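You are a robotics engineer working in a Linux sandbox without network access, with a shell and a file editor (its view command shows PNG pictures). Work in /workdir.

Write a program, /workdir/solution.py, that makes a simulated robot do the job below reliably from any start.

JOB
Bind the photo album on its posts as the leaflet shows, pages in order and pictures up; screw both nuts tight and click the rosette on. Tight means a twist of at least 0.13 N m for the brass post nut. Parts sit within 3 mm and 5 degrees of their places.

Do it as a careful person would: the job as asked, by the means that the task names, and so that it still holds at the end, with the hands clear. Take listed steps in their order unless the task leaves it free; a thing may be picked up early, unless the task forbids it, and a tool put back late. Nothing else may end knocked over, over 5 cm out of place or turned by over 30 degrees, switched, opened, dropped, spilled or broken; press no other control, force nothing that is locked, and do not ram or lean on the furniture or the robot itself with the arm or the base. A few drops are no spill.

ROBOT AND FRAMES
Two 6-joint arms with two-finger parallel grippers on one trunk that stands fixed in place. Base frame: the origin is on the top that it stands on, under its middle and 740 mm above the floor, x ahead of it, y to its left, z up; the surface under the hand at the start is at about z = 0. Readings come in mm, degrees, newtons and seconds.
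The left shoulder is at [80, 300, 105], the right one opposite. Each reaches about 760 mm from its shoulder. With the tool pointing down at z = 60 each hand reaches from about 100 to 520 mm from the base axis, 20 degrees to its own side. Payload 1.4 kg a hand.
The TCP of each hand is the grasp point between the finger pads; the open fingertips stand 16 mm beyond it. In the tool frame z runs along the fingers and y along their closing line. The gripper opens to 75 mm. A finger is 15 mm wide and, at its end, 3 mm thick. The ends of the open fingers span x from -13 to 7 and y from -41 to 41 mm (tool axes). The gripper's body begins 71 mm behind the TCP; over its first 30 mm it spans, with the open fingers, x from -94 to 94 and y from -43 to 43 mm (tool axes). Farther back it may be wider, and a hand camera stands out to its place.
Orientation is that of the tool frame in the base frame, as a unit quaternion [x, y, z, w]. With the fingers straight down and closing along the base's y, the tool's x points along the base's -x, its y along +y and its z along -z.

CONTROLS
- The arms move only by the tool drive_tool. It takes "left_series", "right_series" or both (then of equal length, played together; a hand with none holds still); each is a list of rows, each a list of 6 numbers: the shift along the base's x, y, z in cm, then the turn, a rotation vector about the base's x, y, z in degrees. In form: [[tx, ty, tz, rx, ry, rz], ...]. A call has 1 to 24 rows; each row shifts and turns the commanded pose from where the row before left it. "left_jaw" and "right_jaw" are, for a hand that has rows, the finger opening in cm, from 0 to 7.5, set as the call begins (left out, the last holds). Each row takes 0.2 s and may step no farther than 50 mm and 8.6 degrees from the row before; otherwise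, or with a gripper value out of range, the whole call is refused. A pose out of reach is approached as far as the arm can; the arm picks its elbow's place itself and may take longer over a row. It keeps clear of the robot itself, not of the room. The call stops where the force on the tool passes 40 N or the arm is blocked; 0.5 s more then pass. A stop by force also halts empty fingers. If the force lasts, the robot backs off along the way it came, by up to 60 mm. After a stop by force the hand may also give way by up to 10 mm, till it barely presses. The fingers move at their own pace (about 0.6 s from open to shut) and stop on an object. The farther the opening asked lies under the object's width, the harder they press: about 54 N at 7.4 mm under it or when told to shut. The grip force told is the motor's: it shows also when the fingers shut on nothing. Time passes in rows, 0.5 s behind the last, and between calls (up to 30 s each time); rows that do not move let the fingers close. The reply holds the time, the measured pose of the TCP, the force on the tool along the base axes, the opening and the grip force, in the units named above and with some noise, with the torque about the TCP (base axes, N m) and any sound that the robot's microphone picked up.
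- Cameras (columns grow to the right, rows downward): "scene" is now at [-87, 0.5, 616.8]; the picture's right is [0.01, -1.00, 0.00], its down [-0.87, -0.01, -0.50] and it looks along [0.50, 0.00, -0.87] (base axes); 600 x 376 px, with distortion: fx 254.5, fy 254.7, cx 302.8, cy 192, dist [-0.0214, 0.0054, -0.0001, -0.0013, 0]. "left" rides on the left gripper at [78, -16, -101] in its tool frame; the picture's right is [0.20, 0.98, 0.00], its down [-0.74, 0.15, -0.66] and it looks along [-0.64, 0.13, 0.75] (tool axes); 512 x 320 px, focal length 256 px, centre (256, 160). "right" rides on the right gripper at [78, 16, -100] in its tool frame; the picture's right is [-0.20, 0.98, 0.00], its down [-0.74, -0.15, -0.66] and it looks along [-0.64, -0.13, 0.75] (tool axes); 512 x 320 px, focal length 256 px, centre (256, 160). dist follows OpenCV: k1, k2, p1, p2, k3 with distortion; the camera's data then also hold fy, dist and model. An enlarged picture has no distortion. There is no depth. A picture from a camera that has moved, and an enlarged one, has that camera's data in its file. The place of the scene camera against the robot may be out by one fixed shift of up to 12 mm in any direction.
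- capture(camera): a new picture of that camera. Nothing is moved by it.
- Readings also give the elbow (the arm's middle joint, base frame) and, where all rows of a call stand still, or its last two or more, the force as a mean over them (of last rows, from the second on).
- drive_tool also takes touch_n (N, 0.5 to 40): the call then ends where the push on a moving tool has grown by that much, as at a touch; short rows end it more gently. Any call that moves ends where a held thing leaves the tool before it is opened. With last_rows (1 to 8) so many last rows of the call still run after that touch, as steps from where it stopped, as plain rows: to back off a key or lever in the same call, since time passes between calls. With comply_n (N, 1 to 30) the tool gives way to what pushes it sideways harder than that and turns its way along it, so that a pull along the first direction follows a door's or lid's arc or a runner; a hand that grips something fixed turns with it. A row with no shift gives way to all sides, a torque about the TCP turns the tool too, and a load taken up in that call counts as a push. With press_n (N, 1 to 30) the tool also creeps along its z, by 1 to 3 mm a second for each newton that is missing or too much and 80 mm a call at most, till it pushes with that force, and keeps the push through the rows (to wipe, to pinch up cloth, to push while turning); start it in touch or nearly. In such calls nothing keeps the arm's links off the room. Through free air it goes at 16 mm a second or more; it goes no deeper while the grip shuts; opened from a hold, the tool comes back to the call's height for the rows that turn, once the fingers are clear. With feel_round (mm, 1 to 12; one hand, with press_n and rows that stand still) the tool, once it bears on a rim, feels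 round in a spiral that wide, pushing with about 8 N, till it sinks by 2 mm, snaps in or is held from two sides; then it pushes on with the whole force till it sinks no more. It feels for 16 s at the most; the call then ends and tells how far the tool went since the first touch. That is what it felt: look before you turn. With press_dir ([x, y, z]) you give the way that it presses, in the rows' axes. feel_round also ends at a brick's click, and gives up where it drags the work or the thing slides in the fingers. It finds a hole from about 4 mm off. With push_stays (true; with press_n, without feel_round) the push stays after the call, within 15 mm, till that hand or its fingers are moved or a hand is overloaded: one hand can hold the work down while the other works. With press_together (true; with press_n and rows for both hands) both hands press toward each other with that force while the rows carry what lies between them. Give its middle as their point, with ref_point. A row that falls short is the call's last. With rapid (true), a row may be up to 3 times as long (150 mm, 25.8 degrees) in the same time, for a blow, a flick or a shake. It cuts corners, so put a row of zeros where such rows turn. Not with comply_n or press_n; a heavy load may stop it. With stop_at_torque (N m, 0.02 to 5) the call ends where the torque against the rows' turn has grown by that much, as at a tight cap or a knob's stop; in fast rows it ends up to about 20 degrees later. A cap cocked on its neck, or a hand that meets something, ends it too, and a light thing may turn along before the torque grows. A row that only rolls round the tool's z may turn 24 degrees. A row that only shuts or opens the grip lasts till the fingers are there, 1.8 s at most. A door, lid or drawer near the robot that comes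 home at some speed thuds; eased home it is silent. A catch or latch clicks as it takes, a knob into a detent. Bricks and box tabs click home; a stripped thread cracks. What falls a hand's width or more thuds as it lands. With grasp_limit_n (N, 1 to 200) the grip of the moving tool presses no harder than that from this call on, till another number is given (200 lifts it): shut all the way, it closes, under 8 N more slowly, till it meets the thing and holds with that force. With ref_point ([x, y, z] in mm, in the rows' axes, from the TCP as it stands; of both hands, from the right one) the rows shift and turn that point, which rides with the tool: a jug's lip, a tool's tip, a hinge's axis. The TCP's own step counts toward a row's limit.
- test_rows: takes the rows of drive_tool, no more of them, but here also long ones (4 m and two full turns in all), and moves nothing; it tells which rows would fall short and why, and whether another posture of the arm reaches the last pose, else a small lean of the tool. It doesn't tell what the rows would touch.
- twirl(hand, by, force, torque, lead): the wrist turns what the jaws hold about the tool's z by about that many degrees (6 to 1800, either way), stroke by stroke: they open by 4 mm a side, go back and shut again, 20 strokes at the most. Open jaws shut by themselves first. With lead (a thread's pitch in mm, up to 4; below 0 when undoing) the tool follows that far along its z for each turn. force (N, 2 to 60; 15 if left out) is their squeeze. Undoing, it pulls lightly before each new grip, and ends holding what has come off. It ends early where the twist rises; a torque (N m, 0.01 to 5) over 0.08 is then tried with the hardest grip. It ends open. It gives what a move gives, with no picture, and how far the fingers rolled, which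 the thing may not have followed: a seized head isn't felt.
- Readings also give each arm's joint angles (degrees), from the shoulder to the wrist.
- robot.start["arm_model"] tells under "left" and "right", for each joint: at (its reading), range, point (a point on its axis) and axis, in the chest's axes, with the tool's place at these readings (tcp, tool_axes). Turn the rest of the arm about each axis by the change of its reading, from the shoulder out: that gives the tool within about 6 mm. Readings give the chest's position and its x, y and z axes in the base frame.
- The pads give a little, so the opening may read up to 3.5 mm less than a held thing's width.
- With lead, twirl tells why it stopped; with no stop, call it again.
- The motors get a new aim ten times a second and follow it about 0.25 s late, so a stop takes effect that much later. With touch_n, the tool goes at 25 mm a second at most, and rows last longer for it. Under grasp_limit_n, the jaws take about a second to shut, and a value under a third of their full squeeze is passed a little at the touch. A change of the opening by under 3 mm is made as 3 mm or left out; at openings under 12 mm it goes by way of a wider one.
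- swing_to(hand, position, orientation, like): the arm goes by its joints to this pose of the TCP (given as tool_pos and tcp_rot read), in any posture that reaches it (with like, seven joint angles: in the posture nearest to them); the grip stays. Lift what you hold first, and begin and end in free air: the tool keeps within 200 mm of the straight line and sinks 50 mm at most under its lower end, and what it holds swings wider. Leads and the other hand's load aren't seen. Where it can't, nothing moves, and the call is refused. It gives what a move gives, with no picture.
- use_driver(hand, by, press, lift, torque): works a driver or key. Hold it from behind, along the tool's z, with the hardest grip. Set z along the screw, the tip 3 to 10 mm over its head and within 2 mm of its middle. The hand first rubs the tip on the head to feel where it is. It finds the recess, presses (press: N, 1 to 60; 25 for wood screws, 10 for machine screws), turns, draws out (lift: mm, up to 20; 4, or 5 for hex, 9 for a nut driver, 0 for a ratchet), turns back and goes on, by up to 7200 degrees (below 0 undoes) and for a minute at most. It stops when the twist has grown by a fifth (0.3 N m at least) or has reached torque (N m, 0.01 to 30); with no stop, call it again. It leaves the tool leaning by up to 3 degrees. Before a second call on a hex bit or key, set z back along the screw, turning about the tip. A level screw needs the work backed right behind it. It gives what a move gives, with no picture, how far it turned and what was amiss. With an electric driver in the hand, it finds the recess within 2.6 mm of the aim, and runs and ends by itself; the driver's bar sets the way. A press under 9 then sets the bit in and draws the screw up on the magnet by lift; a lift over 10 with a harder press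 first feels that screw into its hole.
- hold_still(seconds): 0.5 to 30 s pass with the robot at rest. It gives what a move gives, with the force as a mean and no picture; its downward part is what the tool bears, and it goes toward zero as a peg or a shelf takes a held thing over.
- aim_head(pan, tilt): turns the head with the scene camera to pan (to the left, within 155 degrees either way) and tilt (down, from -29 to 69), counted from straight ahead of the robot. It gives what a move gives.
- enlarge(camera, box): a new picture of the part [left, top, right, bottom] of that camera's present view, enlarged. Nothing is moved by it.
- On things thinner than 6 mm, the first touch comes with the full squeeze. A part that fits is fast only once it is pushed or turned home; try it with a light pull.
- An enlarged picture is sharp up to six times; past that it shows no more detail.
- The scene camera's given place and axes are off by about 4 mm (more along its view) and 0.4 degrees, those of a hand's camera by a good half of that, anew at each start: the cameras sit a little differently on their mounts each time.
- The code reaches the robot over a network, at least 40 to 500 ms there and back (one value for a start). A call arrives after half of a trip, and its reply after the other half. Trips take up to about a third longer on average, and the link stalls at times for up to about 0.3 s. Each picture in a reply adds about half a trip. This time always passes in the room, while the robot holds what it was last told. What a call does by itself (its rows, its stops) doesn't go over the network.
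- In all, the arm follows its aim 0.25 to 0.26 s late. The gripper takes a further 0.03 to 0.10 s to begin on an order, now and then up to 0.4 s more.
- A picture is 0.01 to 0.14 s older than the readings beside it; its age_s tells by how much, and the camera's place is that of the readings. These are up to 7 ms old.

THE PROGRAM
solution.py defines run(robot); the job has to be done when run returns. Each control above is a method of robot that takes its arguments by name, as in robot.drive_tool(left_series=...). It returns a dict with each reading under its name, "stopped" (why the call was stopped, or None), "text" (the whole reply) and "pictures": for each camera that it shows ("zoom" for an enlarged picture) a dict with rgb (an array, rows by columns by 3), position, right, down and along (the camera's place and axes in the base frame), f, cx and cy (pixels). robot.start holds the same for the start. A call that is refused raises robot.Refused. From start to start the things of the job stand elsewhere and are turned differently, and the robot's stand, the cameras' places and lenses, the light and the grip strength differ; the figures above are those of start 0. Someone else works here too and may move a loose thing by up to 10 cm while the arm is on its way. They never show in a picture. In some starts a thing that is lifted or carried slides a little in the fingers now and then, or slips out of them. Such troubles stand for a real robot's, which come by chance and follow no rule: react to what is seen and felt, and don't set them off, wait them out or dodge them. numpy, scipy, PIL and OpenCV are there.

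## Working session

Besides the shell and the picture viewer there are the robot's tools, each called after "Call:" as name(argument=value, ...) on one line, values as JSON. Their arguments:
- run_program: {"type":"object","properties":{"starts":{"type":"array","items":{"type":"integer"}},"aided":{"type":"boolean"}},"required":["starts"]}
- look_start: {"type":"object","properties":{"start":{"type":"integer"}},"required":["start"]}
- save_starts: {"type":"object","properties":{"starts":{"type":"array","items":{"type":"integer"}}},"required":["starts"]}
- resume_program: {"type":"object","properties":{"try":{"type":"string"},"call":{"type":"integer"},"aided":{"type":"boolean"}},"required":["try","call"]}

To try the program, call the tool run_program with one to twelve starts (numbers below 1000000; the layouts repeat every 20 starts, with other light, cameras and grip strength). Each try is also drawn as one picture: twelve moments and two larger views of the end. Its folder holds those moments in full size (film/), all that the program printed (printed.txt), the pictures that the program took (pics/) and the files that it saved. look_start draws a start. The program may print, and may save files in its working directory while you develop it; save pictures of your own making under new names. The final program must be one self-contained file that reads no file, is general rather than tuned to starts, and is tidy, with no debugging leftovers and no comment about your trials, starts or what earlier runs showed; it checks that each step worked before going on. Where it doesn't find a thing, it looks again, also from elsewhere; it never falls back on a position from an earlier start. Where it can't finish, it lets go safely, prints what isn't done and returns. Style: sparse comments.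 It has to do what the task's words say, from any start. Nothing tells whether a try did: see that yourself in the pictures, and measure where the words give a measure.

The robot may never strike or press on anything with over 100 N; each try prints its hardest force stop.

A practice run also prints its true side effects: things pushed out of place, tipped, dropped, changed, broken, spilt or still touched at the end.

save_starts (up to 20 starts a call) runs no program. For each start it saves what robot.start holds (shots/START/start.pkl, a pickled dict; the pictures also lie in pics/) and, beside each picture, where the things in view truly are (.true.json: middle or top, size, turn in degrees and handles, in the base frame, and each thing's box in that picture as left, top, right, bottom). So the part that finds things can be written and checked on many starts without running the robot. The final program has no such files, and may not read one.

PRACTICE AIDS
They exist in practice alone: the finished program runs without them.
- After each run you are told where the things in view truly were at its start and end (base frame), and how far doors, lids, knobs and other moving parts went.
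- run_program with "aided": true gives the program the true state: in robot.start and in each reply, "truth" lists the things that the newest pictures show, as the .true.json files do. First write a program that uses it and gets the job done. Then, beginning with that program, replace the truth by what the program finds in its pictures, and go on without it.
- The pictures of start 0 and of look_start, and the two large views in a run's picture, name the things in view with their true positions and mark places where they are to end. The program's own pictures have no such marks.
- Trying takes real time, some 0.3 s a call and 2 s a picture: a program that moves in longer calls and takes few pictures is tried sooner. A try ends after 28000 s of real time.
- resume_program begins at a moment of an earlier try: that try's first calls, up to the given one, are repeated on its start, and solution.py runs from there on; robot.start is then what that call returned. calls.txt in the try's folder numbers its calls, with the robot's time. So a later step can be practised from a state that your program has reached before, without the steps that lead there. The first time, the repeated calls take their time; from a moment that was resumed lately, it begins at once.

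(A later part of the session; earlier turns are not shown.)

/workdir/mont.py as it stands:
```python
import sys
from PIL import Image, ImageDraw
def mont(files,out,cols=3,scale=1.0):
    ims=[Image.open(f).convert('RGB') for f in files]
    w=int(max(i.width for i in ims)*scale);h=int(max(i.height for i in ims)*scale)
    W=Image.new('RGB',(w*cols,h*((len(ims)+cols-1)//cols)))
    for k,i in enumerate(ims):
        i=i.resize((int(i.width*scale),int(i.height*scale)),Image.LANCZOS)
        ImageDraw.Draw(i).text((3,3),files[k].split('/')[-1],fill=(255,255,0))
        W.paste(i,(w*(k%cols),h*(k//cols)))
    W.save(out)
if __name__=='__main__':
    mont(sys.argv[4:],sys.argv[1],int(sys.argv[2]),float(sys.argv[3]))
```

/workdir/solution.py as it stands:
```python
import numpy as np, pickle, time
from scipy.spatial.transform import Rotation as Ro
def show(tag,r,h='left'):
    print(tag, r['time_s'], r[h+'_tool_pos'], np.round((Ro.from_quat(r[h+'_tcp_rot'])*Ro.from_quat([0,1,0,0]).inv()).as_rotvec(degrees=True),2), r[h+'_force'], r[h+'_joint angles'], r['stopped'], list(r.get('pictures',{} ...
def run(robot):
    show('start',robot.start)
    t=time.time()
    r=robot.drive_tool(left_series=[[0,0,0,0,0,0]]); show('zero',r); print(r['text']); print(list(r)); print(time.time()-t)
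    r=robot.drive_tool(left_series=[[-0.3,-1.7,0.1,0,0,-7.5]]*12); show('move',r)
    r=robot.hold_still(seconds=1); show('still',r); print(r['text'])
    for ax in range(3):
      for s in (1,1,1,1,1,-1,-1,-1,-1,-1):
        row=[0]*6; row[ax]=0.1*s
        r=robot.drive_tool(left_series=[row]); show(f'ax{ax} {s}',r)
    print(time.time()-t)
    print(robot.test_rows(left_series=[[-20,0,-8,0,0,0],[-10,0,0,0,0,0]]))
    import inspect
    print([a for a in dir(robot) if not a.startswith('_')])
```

```bash
cd /workdir; cat > kin.py <<'E'
import numpy as np
from scipy.spatial.transform import Rotation as Ro
J=[0,1,3,4,5,6]
def rot(v): return Ro.from_rotvec(v).as_matrix()
DOWN=np.diag([-1.,1,-1])
def orient(yaw,tilt=0,roll=0):
    return rot([0,0,np.radians(yaw)])@DOWN@rot([0,np.radians(tilt),0])@rot([np.radians(roll),0,0])
class Kin:
    def __init__(s,start,h):
        m=start['arm_model'][h]; c=np.array(start['chest position'])
        s.at=np.radians(np.array(m['at'])[J]); s.lim=np.radians(np.array(m['range'])[J])
        s.pt=np.array(m['point'])[J]+c; s.ax=np.array(m['axis'])[J]; s.ax/=np.linalg.norm(s.ax,axis=1)[:,None]
        s.tcp=np.array(m['tcp'])+c; s.R0=Ro.from_matrix(np.array(m['tool_axes']).T).as_matrix()
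    def fk(s,q,full=False):
        R=np.eye(3);t=np.zeros(3);P=[];A=[]
        for i in range(6):
            P.append(R@s.pt[i]+t);A.append(R@s.ax[i])
            r=rot(s.ax[i]*(q[i]-s.at[i])); t=t+R@(s.pt[i]-r@s.pt[i]); R=R@r
        p=R@s.tcp+t; Rt=R@s.R0
        return (p,Rt,np.array(P),np.array(A)) if full else (p,Rt)
    def ik(s,p,R,q=None):
        q=s.at.copy() if q is None else q.copy()
        for _ in range(60):
            pp,RR,P,A=s.fk(q,True)
            e=np.r_[p-pp,200*Ro.from_matrix(R@RR.T).as_rotvec()]
            if np.linalg.norm(e)<1e-3: break
            Jm=np.vstack([np.cross(A,pp-P).T,200*A.T])
            d=np.linalg.solve(Jm.T@Jm+25*np.eye(6),Jm.T@e); q+=d*min(1,0.4/np.abs(d).max())
        return q,np.linalg.norm(e)
E
cat > /tmp/t.py <<'E'
import sys;sys.path.insert(0,'/workdir')
from kin import *
import pickle
s=pickle.load(open('/workdir/shots/0/start.pkl','rb'))
for h,pts in (('left',[(370,87),(515,282),(254,282),(505,87),(355,-108),(254,482),(515,482),(370,287),(204,332),(515,92)]),('right',[(370,87),(515,-108),(428,-108),(255,-108),(515,-8),(370,187),(515,-58),(370,137)])):
  k=Kin(s,h)
  for xy in pts:
    for yaw in (-90,90):
      for tilt in (0,-15,15,-30,30):
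        o=[]
        for z in (35,90):
          q,e=k.ik(np.array([*xy,z],float),orient(yaw,tilt)); o.append((q,e,min((q-k.lim[:,0]).min(),(k.lim[:,1]-q).min())))
        if all(e<0.1 and m>0.03 for q,e,m in o): print(h,xy,yaw,tilt,np.degrees(o[0][0]).round(),np.degrees(o[1][0]).round(), orient(yaw,tilt)[:,2].round(2))
E
python3 /tmp/t.py
```

```text
left (370, 87) -90 0 [ 40.  31.  85.  63.  90. -50.] [ 40.  30.  75.  75.  90. -50.] [ 0.  0. -1.]
left (370, 87) -90 -15 [ 34.  23.  97.  52.  78. -55.] [ 34.  21.  87.  64.  78. -55.] [ 0.   -0.26 -0.97]
left (370, 87) -90 -30 [ 28.  17. 107.  41.  64. -58.] [ 28.  14.  98.  53.  64. -58.] [ 0.   -0.5  -0.87]
left (370, 87) 90 15 [ 22.  17. 110.  47.  76. 113.] [ 22.  13. 102.  59.  76. 113.] [-0.   -0.26 -0.97]
left (370, 87) 90 30 [ 16.  16. 118.  36.  61. 109.] [ 16.  11. 111.  49.  61. 109.] [-0.   -0.5  -0.87]
left (515, 282) -90 0 [  8.  45.  62.  73.  90. -82.] [  8.  46.  48.  86.  90. -82.] [ 0.  0. -1.]
left (515, 282) -90 -15 [  2.  44.  63.  72.  75. -88.] [  2.  45.  49.  86.  75. -88.] [ 0.   -0.26 -0.97]
left (515, 282) 90 0 [-3. 44. 64. 72. 90. 87.] [-3. 45. 50. 85. 90. 87.] [ 0.  0. -1.]
left (515, 282) 90 15 [-8. 47. 63. 72. 75. 81.] [-8. 47. 51. 85. 75. 81.] [-0.   -0.26 -0.97]
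left (254, 282) -90 0 [ 18. -11. 136.  56.  90. -72.] [ 18. -15. 125.  69.  90. -72.] [ 0.  0. -1.]
left (254, 282) -90 -15 [  5. -15. 137.  56.  75. -85.] [  5. -17. 126.  70.  75. -85.] [ 0.   -0.26 -0.97]
left (254, 282) -90 15 [ 28.  -4. 134.  57. 103. -61.] [ 28.  -8. 124.  71. 103. -61.] [-0.    0.26 -0.97]
left (254, 282) -90 -30 [ -8. -12. 136.  60.  60. -99.] [ -8. -15. 126.  74.  60. -99.] [ 0.   -0.5  -0.87]
left (254, 282) -90 30 [ 36.   7. 130.  61. 114. -50.] [ 36.   1. 123.  75. 114. -50.] [-0.    0.5  -0.87]
left (254, 282) 90 0 [ -8. -13. 137.  56.  90.  82.] [ -8. -16. 127.  70.  90.  82.] [ 0.  0. -1.]
left (254, 282) 90 -15 [  5. -14. 136.  59. 105.  96.] [  5. -16. 125.  73. 105.  96.] [ 0.    0.26 -0.97]
left (254, 282) 90 15 [-19.  -8. 137.  56.  76.  70.] [-19. -12. 127.  70.  76.  70.] [-0.   -0.26 -0.97]
left (254, 282) 90 -30 [ 18.  -8. 133.  65. 118. 111.] [ 18. -12. 123.  78. 118. 111.] [ 0.    0.5  -0.87]
left (254, 282) 90 30 [-28.   2. 136.  58.  64.  58.] [-28.  -4. 127.  72.  64.  58.] [-0.   -0.5  -0.87]
left (505, 87) -90 -30 [ 21.  46.  62.  61.  62. -66.] [ 21.  47.  47.  74.  62. -66.] [ 0.   -0.5  -0.87]
left (505, 87) 90 15 [ 16.  45.  66.  64.  76. 107.] [ 16.  45.  54.  77.  76. 107.] [-0.   -0.26 -0.97]
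left (505, 87) 90 30 [ 12.  44.  75.  55.  61. 103.] [ 12.  41.  67.  65.  61. 103.] [-0.   -0.5  -0.87]
left (355, -108) -90 -30 [ 51.  40.  73.  43.  72. -35.] [ 51.  39.  62.  55.  72. -35.] [ 0.   -0.5  -0.87]
left (254, 482) -90 30 [ -17.   -9.  145.   34.  118. -110.] [ -17.  -15.  136.   49.  118. -110.] [-0.    0.5  -0.87]
left (254, 482) 90 0 [-49.   9. 116.  55.  90.  41.] [-49.   6. 106.  68.  90.  41.] [ 0.  0. -1.]
left (254, 482) 90 -15 [-43.  -1. 125.  45. 101.  46.] [-43.  -4. 115.  58. 101.  46.] [ 0.    0.26 -0.97]
left (254, 482) 90 15 [-54.  21. 105.  66.  81.  35.] [-54.  17.  97.  78.  81.  35.] [-0.   -0.26 -0.97]
left (254, 482) 90 -30 [-35.  -9. 134.  36. 114.  51.] [-35. -12. 124.  49. 114.  51.] [ 0.    0.5  -0.87]
left (515, 482) -90 15 [ -12.   46.   64.   66.  105. -102.] [ -12.   46.   52.   79.  105. -102.] [-0.    0.26 -0.97]
left (515, 482) -90 30 [ -8.  45.  72.  58. 120. -99.] [ -8.  43.  63.  69. 120. -99.] [-0.    0.5  -0.87]
left (515, 482) 90 -30 [-17.  46.  60.  64. 119.  71.] [-17.  48.  46.  77. 119.  71.] [ 0.    0.5  -0.87]
left (370, 287) -90 0 [ 10.  13. 111.  56.  90. -80.] [ 10.  10. 102.  68.  90. -80.] [ 0.  0. -1.]
left (370, 287) -90 -15 [  2.  11. 112.  56.  75. -88.] [  2.   9. 102.  69.  75. -88.] [ 0.   -0.26 -0.97]
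left (370, 287) -90 15 [ 18.  17. 109.  58. 104. -72.] [ 18.  14. 101.  70. 104. -72.] [-0.    0.26 -0.97]
left (370, 287) -90 -30 [ -6.  13. 111.  59.  60. -97.] [ -6.  10. 102.  72.  60. -97.] [ 0.   -0.5  -0.87]
left (370, 287) -90 30 [ 23.  25. 106.  62. 117. -63.] [ 23.  20.  99.  73. 117. -63.] [-0.    0.5  -0.87]
left (370, 287) 90 0 [ -6.  12. 112.  56.  90.  84.] [ -6.   9. 103.  68.  90.  84.] [ 0.  0. -1.]
left (370, 287) 90 -15 [  2.  12. 111.  58. 105.  93.] [  2.   9. 102.  70. 105.  93.] [ 0.    0.26 -0.97]
left (370, 287) 90 15 [-13.  16. 112.  56.  75.  76.] [-13.  12. 103.  68.  75.  76.] [-0.   -0.26 -0.97]
left (370, 287) 90 -30 [ 11.  15. 109.  62. 119. 102.] [ 11.  12. 100.  75. 119. 102.] [ 0.    0.5  -0.87]
left (370, 287) 90 30 [-19.  22. 110.  59.  62.  68.] [-19.  18. 103.  70.  62.  68.] [-0.   -0.5  -0.87]
left (204, 332) -90 0 [  5. -27. 146.  61.  90. -85.] [  5. -29. 134.  75.  90. -85.] [ 0.  0. -1.]
left (204, 332) -90 -15 [ -13.  -25.  143.   65.   75. -103.] [ -13.  -27.  132.   79.   75. -103.] [ 0.   -0.26 -0.97]
left (204, 332) -90 15 [ 20. -21. 146.  60. 104. -69.] [ 20. -25. 136.  74. 104. -69.] [-0.    0.26 -0.97]
left (204, 332) -90 30 [ 32.  -9. 146.  60. 115. -54.] [ 32. -15. 137.  75. 115. -54.] [-0.    0.5  -0.87]
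left (204, 332) 90 0 [-28. -22. 143.  59.  90.  62.] [-28. -24. 132.  73.  90.  62.] [ 0.  0. -1.]
left (204, 332) 90 -15 [-12. -28. 145.  60. 105.  77.] [-12. -29. 133.  73. 105.  77.] [ 0.    0.26 -0.97]
left (204, 332) 90 15 [-39. -11. 140.  61.  78.  50.] [-39. -15. 130.  75.  78.  50.] [-0.   -0.26 -0.97]
left (204, 332) 90 -30 [  5. -26. 145.  64. 120.  96.] [  5. -28. 134.  77. 120.  96.] [ 0.    0.5  -0.87]
left (204, 332) 90 30 [-47.   3. 136.  64.  70.  39.] [-47.  -4. 128.  79.  70.  39.] [-0.   -0.5  -0.87]
left (515, 92) -90 -30 [ 20.  48.  57.  64.  62. -68.] [ 20.  50.  41.  78.  62. -68.] [ 0.   -0.5  -0.87]
left (515, 92) 90 15 [ 15.  48.  62.  67.  76. 106.] [ 15.  48.  49.  79.  76. 106.] [-0.   -0.26 -0.97]
left (515, 92) 90 30 [ 11.  46.  71.  57.  61. 102.] [ 11.  44.  62.  68.  61. 102.] [-0.   -0.5  -0.87]
right (370, 87) 90 -15 [ 51.  52.  49.  67.  81. -38.] [ 51.  59.  24.  86.  81. -38.] [ 0.    0.26 -0.97]
right (370, 87) 90 -30 [ 48.  38.  75.  43.  70. -38.] [ 48.  37.  64.  55.  70. -38.] [ 0.    0.5  -0.87]
right (515, -108) -90 15 [ 13.  47.  64.  66.  75. 104.] [ 13.  47.  51.  79.  75. 104.] [-0.    0.26 -0.97]
right (515, -108) -90 30 [  9.  46.  72.  58.  60. 100.] [  9.  44.  63.  69.  60. 100.] [-0.    0.5  -0.87]
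right (515, -108) 90 -30 [ 18.  47.  59.  64.  62. -70.] [ 18.  48.  44.  77.  62. -70.] [ 0.    0.5  -0.87]
right (428, -108) -90 0 [ 22.  30.  87.  63.  90. 112.] [ 22.  28.  77.  74.  90. 112.] [ 0.  0. -1.]
right (428, -108) -90 15 [ 16.  27.  96.  53.  76. 107.] [ 16.  24.  87.  64.  76. 107.] [-0.    0.26 -0.97]
right (428, -108) -90 30 [ 11.  27. 103.  44.  61. 103.] [ 11.  23.  95.  56.  61. 103.] [-0.    0.5  -0.87]
right (428, -108) 90 0 [ 33.  39.  72.  68.  90. -57.] [ 33.  39.  60.  81.  90. -57.] [ 0.  0. -1.]
right (428, -108) 90 -15 [ 27.  32.  83.  58.  77. -62.] [ 27.  30.  73.  70.  77. -62.] [ 0.    0.26 -0.97]
right (428, -108) 90 -30 [ 22.  27.  93.  49.  62. -65.] [ 22.  24.  83.  60.  62. -65.] [ 0.    0.5  -0.87]
right (255, -108) -90 30 [ 20.  -8. 145.  32.  62. 113.] [ 20. -15. 136.  48.  62. 113.] [-0.    0.5  -0.87]
right (255, -108) 90 0 [ 50.  11. 113.  56.  90. -40.] [ 50.   8. 104.  68.  90. -40.] [ 0.  0. -1.]
right (255, -108) 90 -15 [ 44.   1. 124.  45.  79. -45.] [ 44.  -2. 114.  58.  79. -45.] [ 0.    0.26 -0.97]
right (255, -108) 90 15 [ 55.  22. 103.  67.  99. -34.] [ 55.  19.  94.  79.  99. -34.] [-0.   -0.26 -0.97]
right (255, -108) 90 -30 [ 37.  -7. 133.  35.  66. -49.] [ 37. -11. 123.  48.  66. -49.] [ 0.    0.5  -0.87]
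right (515, -8) -90 30 [ 21.  50.  64.  55.  62. 113.] [ 21.  49.  53.  66.  62. 113.] [-0.    0.5  -0.87]
right (515, -58) -90 15 [ 19.  50.  57.  68.  76. 110.] [ 19.  51.  43.  81.  76. 110.] [-0.    0.26 -0.97]
right (515, -58) -90 30 [ 15.  47.  69.  55.  61. 107.] [ 15.  45.  60.  67.  61. 107.] [-0.    0.5  -0.87]
right (515, -58) 90 -30 [ 23.  52.  51.  64.  63. -63.] [ 23.  56.  31.  80.  63. -63.] [ 0.    0.5  -0.87]
right (370, 137) 90 -30 [ 52.  48.  58.  49.  72. -34.] [ 52.  50.  43.  63.  72. -34.] [ 0.    0.5  -0.87]
```

```bash
cd /workdir; cat > exp_base.py <<'E'
import pickle
class A:
    def __init__(s,robot,h):
        s.r=robot;s.h=h;s.k=Kin(robot.start,h);s.upd(robot.start);s.cp=s.p.copy();s.cR=s.R.copy()
    def upd(s,r):
        s.p=np.array(r[s.h+'_tool_pos']);s.R=Ro.from_quat(r[s.h+'_tcp_rot']).as_matrix();s.q=np.radians(np.array(r[s.h+'_joint angles'])[J]);s.last=r
    def go(s,p,R,jaw=None,step=40,**kw):
        p=np.array(p,float)
        d=p-s.cp;w=Ro.from_matrix(R@s.cR.T).as_rotvec(degrees=True)
        n=max(1,int(np.ceil(max(np.linalg.norm(d)/step,np.linalg.norm(w)/8))))
        a={s.h+'_series':[list(np.r_[d/10/n,w/n])]*n}
        if jaw is not None:a[s.h+'_jaw']=jaw/10
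        r=s.r.drive_tool(**a,**kw);s.cp=p;s.cR=R;s.upd(r)
        if r['stopped']:print('STOP',r['stopped'])
        return r
E
cat kin.py exp_base.py > solution.py; cat >> solution.py <<'E'
def run(robot):
    rng=np.random.default_rng(0); D=[]
    def snap(a,tag):
        r=robot.capture(camera=a.h); pic=r['pictures'][a.h]
        D.append(dict(h=a.h,tag=tag,pic=pic,r={k:v for k,v in a.last.items() if k!='pictures'},keys=list(r),cp=a.cp,cR=a.cR))
    for h,sg in (('left',1),('right',-1)):
        a=A(robot,h); home=(a.p.copy(),a.R.copy())
        if h=='left': P=[(370,87),(370,87),(370,140),(300,250),(400,280),(480,260),(450,110),(330,0),(280,100),(250,-30),(430,180),(340,200)]
        else: P=[(300,-120),(370,-110),(450,-120),(490,-130),(370,20),(350,60),(260,0),(420,-60),(250,-130)]
        for xy in P:
            n=0
            for it in range(200):
                z=rng.uniform(90,170);t=rng.uniform(-30,8);yaw=-90*sg+rng.uniform(-1,1)*(20 if it%2 else 60);ro=rng.uniform(-10,10)
                R=orient(yaw,t,ro);q,e=a.k.ik(np.array([*xy,z],float),R)
                if e<0.1 and min((q-a.k.lim[:,0]).min(),(a.k.lim[:,1]-q).min())>0.08 and q[2]>0.6:
                    a.go([*xy,z],R);snap(a,'r');n+=1
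                    if n==2:break
        if h=='left':
            c=np.array([370,100,100.]);R=orient(-90,-10)
            a.go(c,R)
            for ax in range(3):
                for s in (1,-1):
                    d=np.zeros(3);d[ax]=15*s
                    a.go(c+d,R);a.go(c,R);snap(a,f'b{ax}{s}')
            for s in (1,-1):
                a.go(c,orient(-90+8*s,-10));a.go(c,R);snap(a,f'yaw{s}')
                a.go(c,orient(-90,-10+8*s));a.go(c,R);snap(a,f'tilt{s}')
        a.go([a.cp[0],a.cp[1],150],a.cR)
        a.go(*home)
    pickle.dump((robot.start,D),open('data.pkl','wb'))
    print(len(D),D[0]['keys'])
E
```

```text
(no output)
```

Call:
run_program(starts=[0])

```text
start 0: the program ran to its end; ended at 137 s after 119 calls; force stops 0; side effects: none; picture: runs/005_start0/film.png
truly, at the start (base frame, mm): blue album page middle [341.0, 282.0, 23.0], turned -90.0 degrees; brown spacer strip middle [255.0, -108.0, 21.0], turned -90.0 degrees; yellow album page middle [515.0, -108.0, 23.0], turned -90.0 degrees; brown spacer strip middle [305.0, -108.0, 21.0], turned -90.0 degrees; pink album page middle [515.0, 282.0, 23.0], turned -90.0 degrees; brown spacer strip middle [355.0, -108.0, 21.0], turned -90.0 degrees; green album page middle [254.0, 282.0, 23.0], turned -90.0 degrees; brown spacer strip middle [455.0, 87.0, 21.0], turned -90.0 degrees; orange album page middle [428.0, -108.0, 23.0], turned -90.0 degrees; brown spacer strip middle [505.0, 87.0, 21.0], turned -90.0 degrees; teal front cover middle [428.0, 282.0, 24.0], turned -90.0 degrees; brass post nut middle [187.0, 244.0, 10.0], turned -90.0 degrees; brass post nut middle [143.0, 143.0, 7.0], turned 139.0 degrees; red rosette stud middle [239.0, 66.0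, 15.0], turned -153.0 degrees; letter e block middle [418.0, -282.0, 21.0], turned -93.0 degrees; heart block middle [344.0, -282.0, 21.0], turned -89.0 degrees
truly, at the end (base frame, mm): blue album page middle [341.0, 282.0, 23.0], turned -90.0 degrees; brown spacer strip middle [255.0, -108.0, 21.0], turned -90.0 degrees; yellow album page middle [515.0, -108.0, 23.0], turned -90.0 degrees; brown spacer strip middle [305.0, -108.0, 21.0], turned -90.0 degrees; pink album page middle [515.0, 282.0, 23.0], turned -90.0 degrees; brown spacer strip middle [355.0, -108.0, 21.0], turned -90.0 degrees; green album page middle [254.0, 282.0, 23.0], turned -90.0 degrees; brown spacer strip middle [455.0, 87.0, 21.0], turned -90.0 degrees; orange album page middle [428.0, -108.0, 23.0], turned -90.0 degrees; brown spacer strip middle [505.0, 87.0, 21.0], turned -90.0 degrees; teal front cover middle [428.0, 282.0, 24.0], turned -90.0 degrees; brass post nut middle [187.0, 244.0, 10.0], turned -90.0 degrees; brass post nut middle [143.0, 143.0, 7.0], turned 139.0 degrees; red rosette stud middle [239.0, 66.0, 15.0], turned -153.0 degrees; letter e block middle [418.0, -282.0, 21.0], turned -93.0 degrees; heart block middle [344.0, -282.0, 21.0], turned -89.0 degrees
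52 ['stopped', 'text', 'taken', 'pictures']
```

```bash
cd /workdir; ls runs/005_start0; python3 mont.py /tmp/a.png 4 0.9 $(ls runs/005_start0/pics/*left.png | sed -n 2,17p)
```

```text
calls.txt
data.pkl
film
film.png
pics
printed.txt
solution.py
```

View /tmp/a.png

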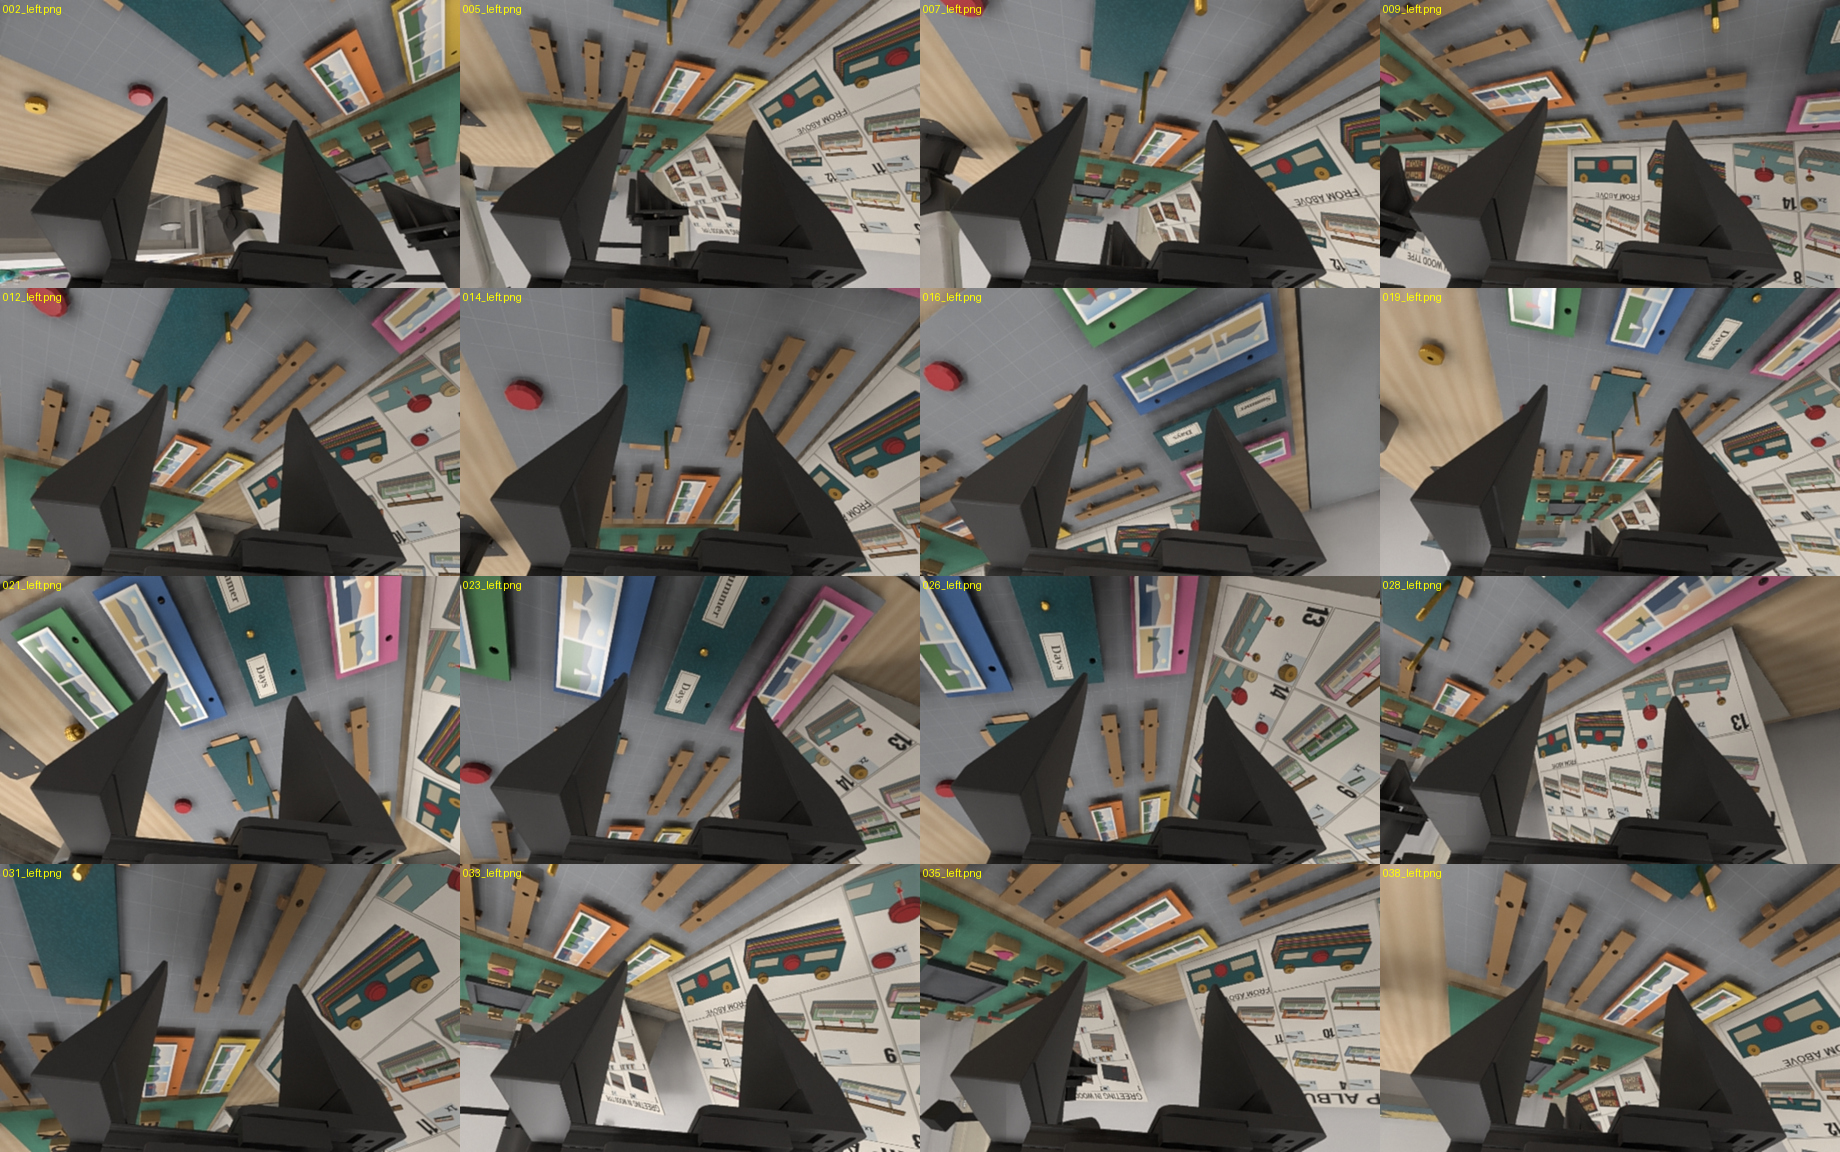

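```bash
cd /workdir; cat > /tmp/o.py <<'E'
import sys;sys.path.insert(0,'/workdir')
import json,cv2,numpy as np
def load(n):
    d=json.load(open(n+'.json'));d['rgb']=cv2.imread(n+'.png');return d
def ortho(p,x0,x1,y0,y1,z,s):
    xs=x1-np.arange(int((x1-x0)*s))/s;ys=y1-np.arange(int((y1-y0)*s))/s
    X,Y=np.meshgrid(xs,ys,indexing='ij');P=np.stack([X,Y,np.full_like(X,z)],-1)-p['position']
    u=P@p['right']/(P@p['along'])*p['f']+p['cx'];v=P@p['down']/(P@p['along'])*p['f']+p['cy']
    im=cv2.remap(p['rgb'],u.astype('f4'),v.astype('f4'),cv2.INTER_CUBIC)
    for x in range(int(x0),int(x1)):
        if x%10==0: cv2.line(im,(0,int((x1-x)*s)),(8,int((x1-x)*s)),(0,255,255));cv2.putText(im,str(x),(10,int((x1-x)*s)+4),0,.35,(0,255,255))
    for y in range(int(y0),int(y1)):
        if y%10==0: cv2.line(im,(int((y1-y)*s),0),(int((y1-y)*s),8),(0,255,255));cv2.putText(im,str(y),(int((y1-y)*s)-10,20),0,.35,(0,255,255))
    return im
B='/workdir/runs/003_start0/pics/'
a=ortho(load(B+'010_zoom'),215,295,190,370,22,5)
b=ortho(load(B+'008_zoom'),320,420,-3,177,13,5)
c=ortho(load(B+'009_zoom'),385,465,190,370,23,5)
d=ortho(load(B+'012_zoom'),230,330,-198,-18,23,5)
cv2.imwrite('/tmp/a.png',np.hstack([np.vstack([a,b]),np.vstack([c,d])]))
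E
python3 /tmp/o.py
```

```text
(no output)
```

View /tmp/a.png

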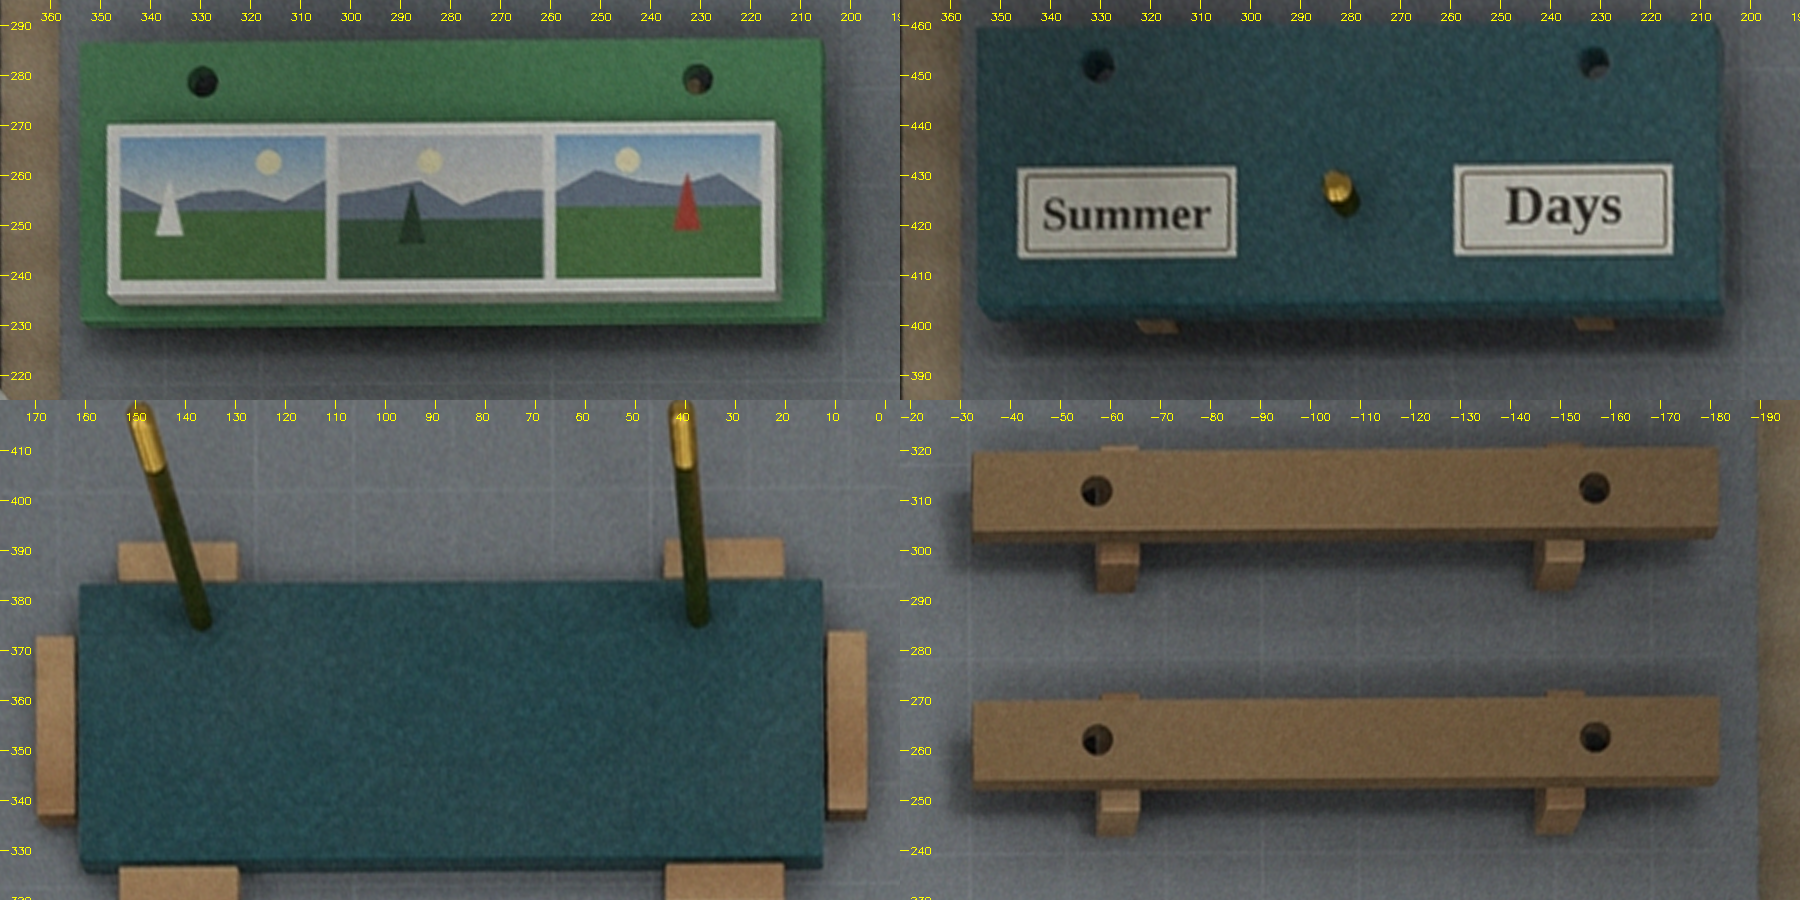

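```bash
cd /workdir; cat > vis0.py <<'E'
import numpy as np, cv2
from kin import *
COL=dict(blue=(55,90,150),green=(60,115,65),yellow=(150,125,40),orange=(165,90,45),pink=(160,70,115),cover=(35,75,78),back=(35,75,78),spacer=(115,85,50),white=(170,170,168),mat=(100,103,108))
def chroma(c):
    l=np.log(np.asarray(c,np.float32)+6); return np.stack([l[...,0]-l[...,1],l[...,2]-l[...,1]],-1)
class View:
    def __init__(s,pic):
        s.rgb=pic['rgb'].astype(np.float32);s.p=np.array(pic['position'],float)
        s.R=Ro.from_matrix(np.array([pic['right'],pic['down'],pic['along']]).T).as_matrix()
        s.f=pic['f'];s.c=np.array([pic['cx'],pic['cy']]);s.h,s.w=s.rgb.shape[:2];s.mask=np.ones((s.h,s.w),np.float32)
    def proj(s,P):
        Q=(P-s.p)@s.R; return Q[...,:2]/np.maximum(Q[...,2:],1)*s.f+s.c
    def at(s,img,uv):
        sh=uv.shape[:-1];m=uv.reshape(sh[0],-1,2).astype(np.float32)
        o=cv2.remap(img,m,None,cv2.INTER_LINEAR,borderValue=0);return o.reshape(sh+img.shape[2:])
def box_edges(eye,x0,x1,y0,y1,z0,z1,step=4):
    P=[];T=[];N=[]
    for a,b,n in (((x0,y0),(x1,y0),(0,-1)),((x1,y0),(x1,y1),(1,0)),((x1,y1),(x0,y1),(0,1)),((x0,y1),(x0,y0),(-1,0))):
        a=np.array(a,float);b=np.array(b,float);L=np.linalg.norm(b-a);k=max(3,int(L/step))
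        t=np.linspace(2/L,1-2/L,k)[:,None];z=z0 if np.dot(eye[:2]-a,n)>0 else z1
        P.append(np.c_[a+t*(b-a),np.full(k,z)]);T.append(np.tile([*(b-a)/L,0],(k,1)));N.append(np.tile([*n,0],(k,1)))
    return np.vstack(P),np.vstack(T),np.vstack(N).astype(float)
def hole_edges(x,y,z,r,k=12):
    a=np.arange(k)*2*np.pi/k;n=np.c_[np.cos(a),np.sin(a),0*a]
    return np.array([x,y,z])+r*n,np.c_[-np.sin(a),np.cos(a),0*a],-n
def edges(kind,eye):
    w=8 if kind=='spacer' else 28;t=4 if kind in('spacer','cover','back') else 3
    E=[(*box_edges(eye,-w,w,-75,75,0,t),kind)]
    return E
def find(v,P,T,N,col,L,cast):
    uv=v.proj(P);t=v.proj(P+T)-uv;t/=np.linalg.norm(t,axis=1)[:,None]+1e-9;n=np.c_[t[:,1],-t[:,0]]
    n*=np.sign(((v.proj(P+N)-uv)*n).sum(1))[:,None]
    s=np.arange(-L-3,L+3.01,.5);g=uv[:,None,None]+n[:,None,None]*s[None,:,None,None]+t[:,None,None]*np.array([-1,0,1.])[None,None,:,None]
    pr=v.at(v.rgb,g).mean(2);ok=v.at(v.mask,g).min(2)
    ch=chroma(pr)-cast;c0=chroma(col)-chroma(COL['mat']);ch=ch-chroma(COL['mat'])
    u=c0/np.linalg.norm(c0);al=ch@u/np.linalg.norm(c0);pe=ch@np.array([-u[1],u[0]])/np.linalg.norm(c0)
    sim=np.clip((al-.3)/.4,0,1)*np.exp(-(pe/.45)**2)
    lin=(pr-pr.mean(2,keepdims=True)*np.array(COL['mat'])/np.mean(COL['mat']))@(np.array(col)/np.linalg.norm(col)-np.array(COL['mat'])/np.linalg.norm(COL['mat']))
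    sc=(sim[:,:-12]+sim[:,2:-10])/2-(sim[:,12:]+sim[:,10:-2])/2;sc*=np.minimum(ok[:,:-12],ok[:,12:])>.99
    gr=lin[:,5:-7]-lin[:,7:-5];ss=s[6:-6]
    tot=np.clip(sc,0,1)*np.clip(gr,0,None)*np.exp(-.5*(ss/L)**2);i=tot.argmax(1);r=np.arange(len(P))
    w=np.clip(gr,0,None)*(np.abs(ss[None]-ss[i][:,None])<=1.5);d=(w**2*ss).sum(1)/((w**2).sum(1)+1e-9)
    good=(sc[r,i]>.4)&(((P-v.p)@v.R[:,2])>20)
    return uv+n*d[:,None],n,good
def fitcam(v,parts,Ls=(12,8,5,3,3),cast=np.zeros(2)):
    for L in Ls:
        A=[]
        for kind,pos in parts:
            for P,T,N,c in edges(kind,v.p-pos):
                m,n,g=find(v,P+pos,T,N,COL[c],L,cast);A.append(np.c_[P+pos,m,n][g])
        A=np.vstack(A)
        for it in range(5):
            r=((v.proj(A[:,:3])-A[:,3:5])*A[:,5:]).sum(1);Jm=np.zeros((len(A),6));p,R=v.p,v.R
            for k in range(6):
                d=np.zeros(6);d[k]=1e-2;v.p=p+d[:3];v.R=rot(d[3:]/200)@R
                Jm[:,k]=(((v.proj(A[:,:3])-A[:,3:5])*A[:,5:]).sum(1)-r)/1e-2
            w=1/(1+(r/(L/5))**2);H=Jm.T@(w[:,None]*Jm)+np.eye(6)*(.3 if L>4 else .02)
            d=-np.linalg.solve(H,Jm.T@(w*r));v.p=p+d[:3];v.R=rot(d[3:]/200)@R
    return A,r,np.linalg.inv(H)
def coarse(v,parts,rng=8):
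    ch=chroma(cv2.GaussianBlur(v.rgb,(0,0),1));maps={};pts=[]
    for kind,pos in parts:
        if kind not in maps: maps[kind]=cv2.GaussianBlur(np.exp(-((ch-chroma(COL[kind]))**2).sum(-1)/2/.13**2).astype('f4'),(0,0),1.5)
        w=8 if kind=='spacer' else 28
        P=box_edges(np.array([0,0,1e3]),-w+3,w-3,-72,72,3,3,10)[0]+pos;Q=box_edges(np.array([0,0,1e3]),-w-6,w+6,-81,81,3,3,10)[0]+pos
        pts+=[(kind,P,1),(kind,Q,-.7)]
    best=(-1e9,);R0=v.R
    a=np.radians(np.arange(-rng,rng+.1,.7));G=np.array([(x,y,z) for x in a for y in a for z in a[::3]]);Rs=R0@rot(G);S=np.zeros(len(G))
    for kind,P,w in pts:
        Q=np.einsum('nj,kji->kni',P-v.p,Rs);uv=Q[...,:2]/np.maximum(Q[...,2:],1)*v.f+v.c
        S+=w*v.at(maps[kind],uv).sum(1)
    v.R=Rs[S.argmax()]
def draw(v,parts,A=None,sc=1):
    im=cv2.resize(v.rgb.astype('u1')[...,::-1],None,fx=sc,fy=sc,interpolation=cv2.INTER_CUBIC)
    for kind,pos in parts:
        for P,T,N,c in edges(kind,v.p-pos):
            for u in v.proj(P+pos):
                if abs(u).max()<3000: cv2.circle(im,tuple(((u+.5)*sc-.5).round().astype(int)),0,(0,255,255),-1)
    return im
PARTS=[(k,np.array([x,y,z],float)) for k,x,y,z in [('blue',341,282,19),('green',254,282,19),('cover',428,282,19),('pink',515,282,19),('yellow',515,-108,19),('orange',428,-108,19),('back',350,87,9)]+[('spacer',x,-108,19) for x in(255,305,355)]+[('spacer',x,87,19) for x in(455,505)]]
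E
cat > /tmp/c.py <<'E'
import sys;sys.path.insert(0,'/workdir')
from vis0 import *
import pickle
st,D=pickle.load(open(sys.argv[1],'rb'));ims=[]
for d in D:
    v=View(d['pic']);p0,R0=v.p.copy(),v.R.copy()
    v.mask=cv2.erode((cv2.blur(v.rgb,(3,3)).max(2)>55).astype('f4'),np.ones((2,2)))
    coarse(v,PARTS);A,r,C=fitcam(v,PARTS)
    d.update(p=v.p,R=v.R,p0=p0,R0=R0,A=A,res=r,C=C)
    print(d['h'][0],d['tag'],np.array(d['r'][d['h']+'_joint angles'])[J].round(),(v.p-p0).round(1),Ro.from_matrix(v.R@R0.T).as_rotvec(degrees=True).round(2),len(A),np.median(abs(r)).round(2),np.sqrt(np.trace(C[:3,:3])).round(2))
    ims.append(draw(v,PARTS))
pickle.dump((st,D),open('/tmp/fit.pkl','wb'))
cv2.imwrite('/tmp/a.png',np.vstack([np.hstack(ims[i:i+3]) for i in (0,6,42)]))
E
python3 /tmp/c.py runs/005_start0/data.pkl
```

```text
l r [  31.   19.   78.   82.   69. -112.] [-5.6 -5.1  5.1] [-0.55 -3.47 -0.31] 330 0.25 1.29
l r [ 32.   7.  91.  57.  73. -44.] [-5.4 -6.2  0.5] [-0.55 -3.35 -0.04] 428 0.2 1.07
l r [ 30.  16.  93.  57.  68. -51.] [-4.4 -4.5  0.7] [-0.38 -3.27 -0.34] 343 0.19 0.9
l r [30. 18. 80. 66. 80. -0.] [-4.8 -4.2 -4.3] [-0.73 -3.35 -0.36] 450 0.19 0.83
l r [ 31.  20.  76.  78.  88. -36.] [-6.4 -6.8 -3.2] [-0.73 -3.19 -0.22] 481 0.22 0.82
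l r [ 33.  18.  89.  68.  90. -55.] [-7.9 -5.7 -3.2] [-0.87 -3.62 -0.27] 369 0.2 0.93
l r [ 18.   6.  98.  78.  94. -20.] [-5.5 -4.  -6. ] [-0.34 -3.53 -0.6 ] 468 0.22 0.62
l r [ 10. -10. 110.  72.  74. -74.] [-4.  -4.2  1.5] [ 0.41 -3.6  -0.47] 519 0.22 0.69
l r [  13.   12.   93.   76.   94. -110.] [-6.6 -4.9  4.9] [ 0.22 -3.28 -0.34] 309 0.23 0.69
l r [ 12.  15.  95.  67.  94. -67.] [-5.9 -4.9 -0.3] [ 0.03 -3.45 -0.64] 391 0.17 0.51
l r [ 12.  25.  74.  72.  91. -89.] [-6.4 -5.9  3.8] [ 0.27 -3.29 -0.49] 414 0.16 0.78
l r [  2.  36.  56.  82.  68. -53.] [-3.1 -3.  -0.8] [ 1.03 -3.26 -0.54] 314 0.17 1.2
l r [ 32.  34.  68.  69.  93. -53.] [-6.6 -7.3 -1.4] [-0.77 -2.98 -0.46] 305 0.17 0.64
l r [ 23.  22.  74.  60.  73. -33.] [-6.4 -6.  -0.8] [ 0.03 -3.72 -0.19] 318 0.18 1.21
l r [ 52.  14.  82.  56. 100.   2.] [-8.4 -9.3 -1.5] [-1.33 -2.56 -0.32] 341 0.15 1.57
l r [ 48.  27.  72.  69.  84. -23.] [-7.9 -8.9 -4.3] [-1.24 -3.11 -0.56] 378 0.18 0.71
l r [ 45.  -3. 112.  51.  96.   1.] [-7.6 -7.  -5.7] [-1.57 -3.29 -0.57] 435 0.41 0.87
l r [ 40.   1. 108.  58.  76. -45.] [-9.4 -6.3  0.5] [-0.5  -3.42  0.15] 392 0.3 1.3
l r [ 63.  25.  66.  82.  84. -52.] [-11.2  -9.9  -3.8] [-1.98 -2.51 -0.52] 274 0.14 1.71
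l r [62. 30. 64. 80. 98. 14.] [-9.9 -8.7 -6.5] [-1.87 -2.26 -0.7 ] 432 0.21 1.22
l r [ 25.  24.  75.  78.  92. -84.] [-6.4 -6.4  0.4] [-0.54 -3.21 -0.42] 473 0.41 1.06
l r [ 23.  30.  72.  82.  85. -95.] [-4.9 -8.   1.9] [-0.19 -3.21 -0.76] 411 0.38 0.77
l r [ 22.  -9. 105.  57.  88. -22.] [-4.5 -2.6 -3.1] [-0.49 -3.67 -0.35] 484 0.27 1.11
l r [ 19.  13.  90.  81.  74. -73.] [-5.1 -4.9 -1. ] [-0.01 -3.91 -0.33] 473 0.25 0.68
l b01 [ 35.  22.  83.  70.  81. -55.] [-5.6 -4.7 -1.3] [-0.68 -3.13 -0.22] 374 0.22 1.06
l b0-1 [ 35.  22.  84.  69.  81. -54.] [-6.4 -6.3 -1. ] [-0.71 -3.17 -0.48] 385 0.2 1.03
l b11 [ 34.  22.  84.  69.  82. -56.] [-6.  -4.2 -0.8] [-0.72 -3.21 -0.23] 364 0.19 1.13
l b1-1 [ 35.  22.  83.  70.  82. -55.] [-6.4 -7.  -1.4] [-0.67 -3.11 -0.49] 367 0.18 1.06
l b21 [ 34.  22.  83.  70.  82. -55.] [-6.3 -5.2 -0.9] [-0.69 -3.14 -0.39] 359 0.2 1.05
l b2-1 [ 34.  22.  83.  69.  82. -55.] [-6.4 -6.  -0.9] [-0.67 -3.19 -0.43] 354 0.2 1.06
l yaw1 [ 34.  22.  83.  69.  82. -55.] [-5.9 -5.1 -1.1] [-0.64 -3.19 -0.13] 356 0.19 1.03
l tilt1 [ 35.  22.  83.  70.  82. -55.] [-6.1 -5.2 -0.7] [-0.58 -3.08 -0.39] 348 0.21 1.12
l yaw-1 [ 35.  22.  83.  70.  81. -56.] [-5.5 -4.5 -0.8] [-0.69 -2.96 -0.49] 334 0.21 1.19
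l tilt-1 [ 35.  22.  84.  69.  82. -55.] [-5.9 -4.6 -1. ] [-0.78 -3.18 -0.26] 374 0.22 1.05
r r [ 40.  -3. 102.  62.  90. -21.] [-12.    1.2   1. ] [-0.04 -0.99 -2.29] 483 0.12 0.7
r r [ 42.  -0.  97.  69.  90. -40.] [-10.8  -2.4   2.3] [-0.13 -1.13 -2.4 ] 513 0.15 0.8
r r [  27.   18.   85.   78.   66. -107.] [-2.2 -7.4  3.6] [-1.27 -0.64 -1.76] 403 0.14 0.51
r r [ 41.  22.  76.  80.  98. -67.] [-8.8 -2.8  4.6] [-0.26 -1.75 -2.05] 381 0.1 0.76
r r [ 25.  26.  64.  69.  86. -21.] [-12.1   3.2   0.8] [-0.28 -0.96 -2.23] 336 0.13 1.13
r r [ 23.  23.  72.  66.  74. -57.] [-10.2  -1.6   1.6] [-0.63 -0.38 -2.17] 412 0.22 0.63
r r [ 17.  37.  48.  75.  73. -21.] [-12.2   3.2   1.5] [-0.5  -0.5  -2.15] 275 0.17 1.68
r r [ 28.  43.  51.  78.  95. -60.] [-10.   -2.4   2.7] [-0.28 -1.29 -2.19] 333 0.13 0.61
r r [ 42.  31.  57.  78.  67. -68.] [-7.7 -4.6  1.8] [-1.15 -0.66 -2.13] 301 0.16 1.11
r r [ 42.  22.  80.  54.  69. -51.] [-8.7 -5.4  0.5] [-0.75 -0.33 -2.24] 223 0.12 0.92
r r [ 56.  37.  61.  71.  90. -72.] [-7.4 -4.7  2.8] [-0.26 -1.28 -2.13] 237 0.22 0.6
r r [ 54.  38.  47.  80.  84. -54.] [-10.3  -3.1   1.3] [-0.48 -1.12 -2.15] 295 0.16 1.07
r r [ 62.  22.  77.  81.  88. -77.] [-8.4 -6.6  4.2] [-0.15 -2.49 -2.06] 147 0.23 3.05
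r r [ 51.   9.  93.  58.  71. -26.] [-11.4  -1.8   1.4] [-0.88 -0.78 -2.15] 276 0.1 1.2
r r [ 34.  34.  58.  77.  81. -45.] [-10.4  -2.1   2.2] [-0.55 -1.   -2.22] 339 0.14 0.62
r r [ 41.  41.  56.  81.  98. -56.] [-9.8 -1.6  3.6] [-0.32 -1.65 -2.03] 343 0.18 0.56
r r [43. -0. 96. 77. 96.  8.] [-10.7   5.1   0.6] [-0.26 -1.57 -2.31] 485 0.14 1.05
r r [ 52.   0. 103.  74.  96. -40.] [-3.7 -1.1 -4.2] [ 6.42 -0.83  0.47] 249 0.68 2.14
```

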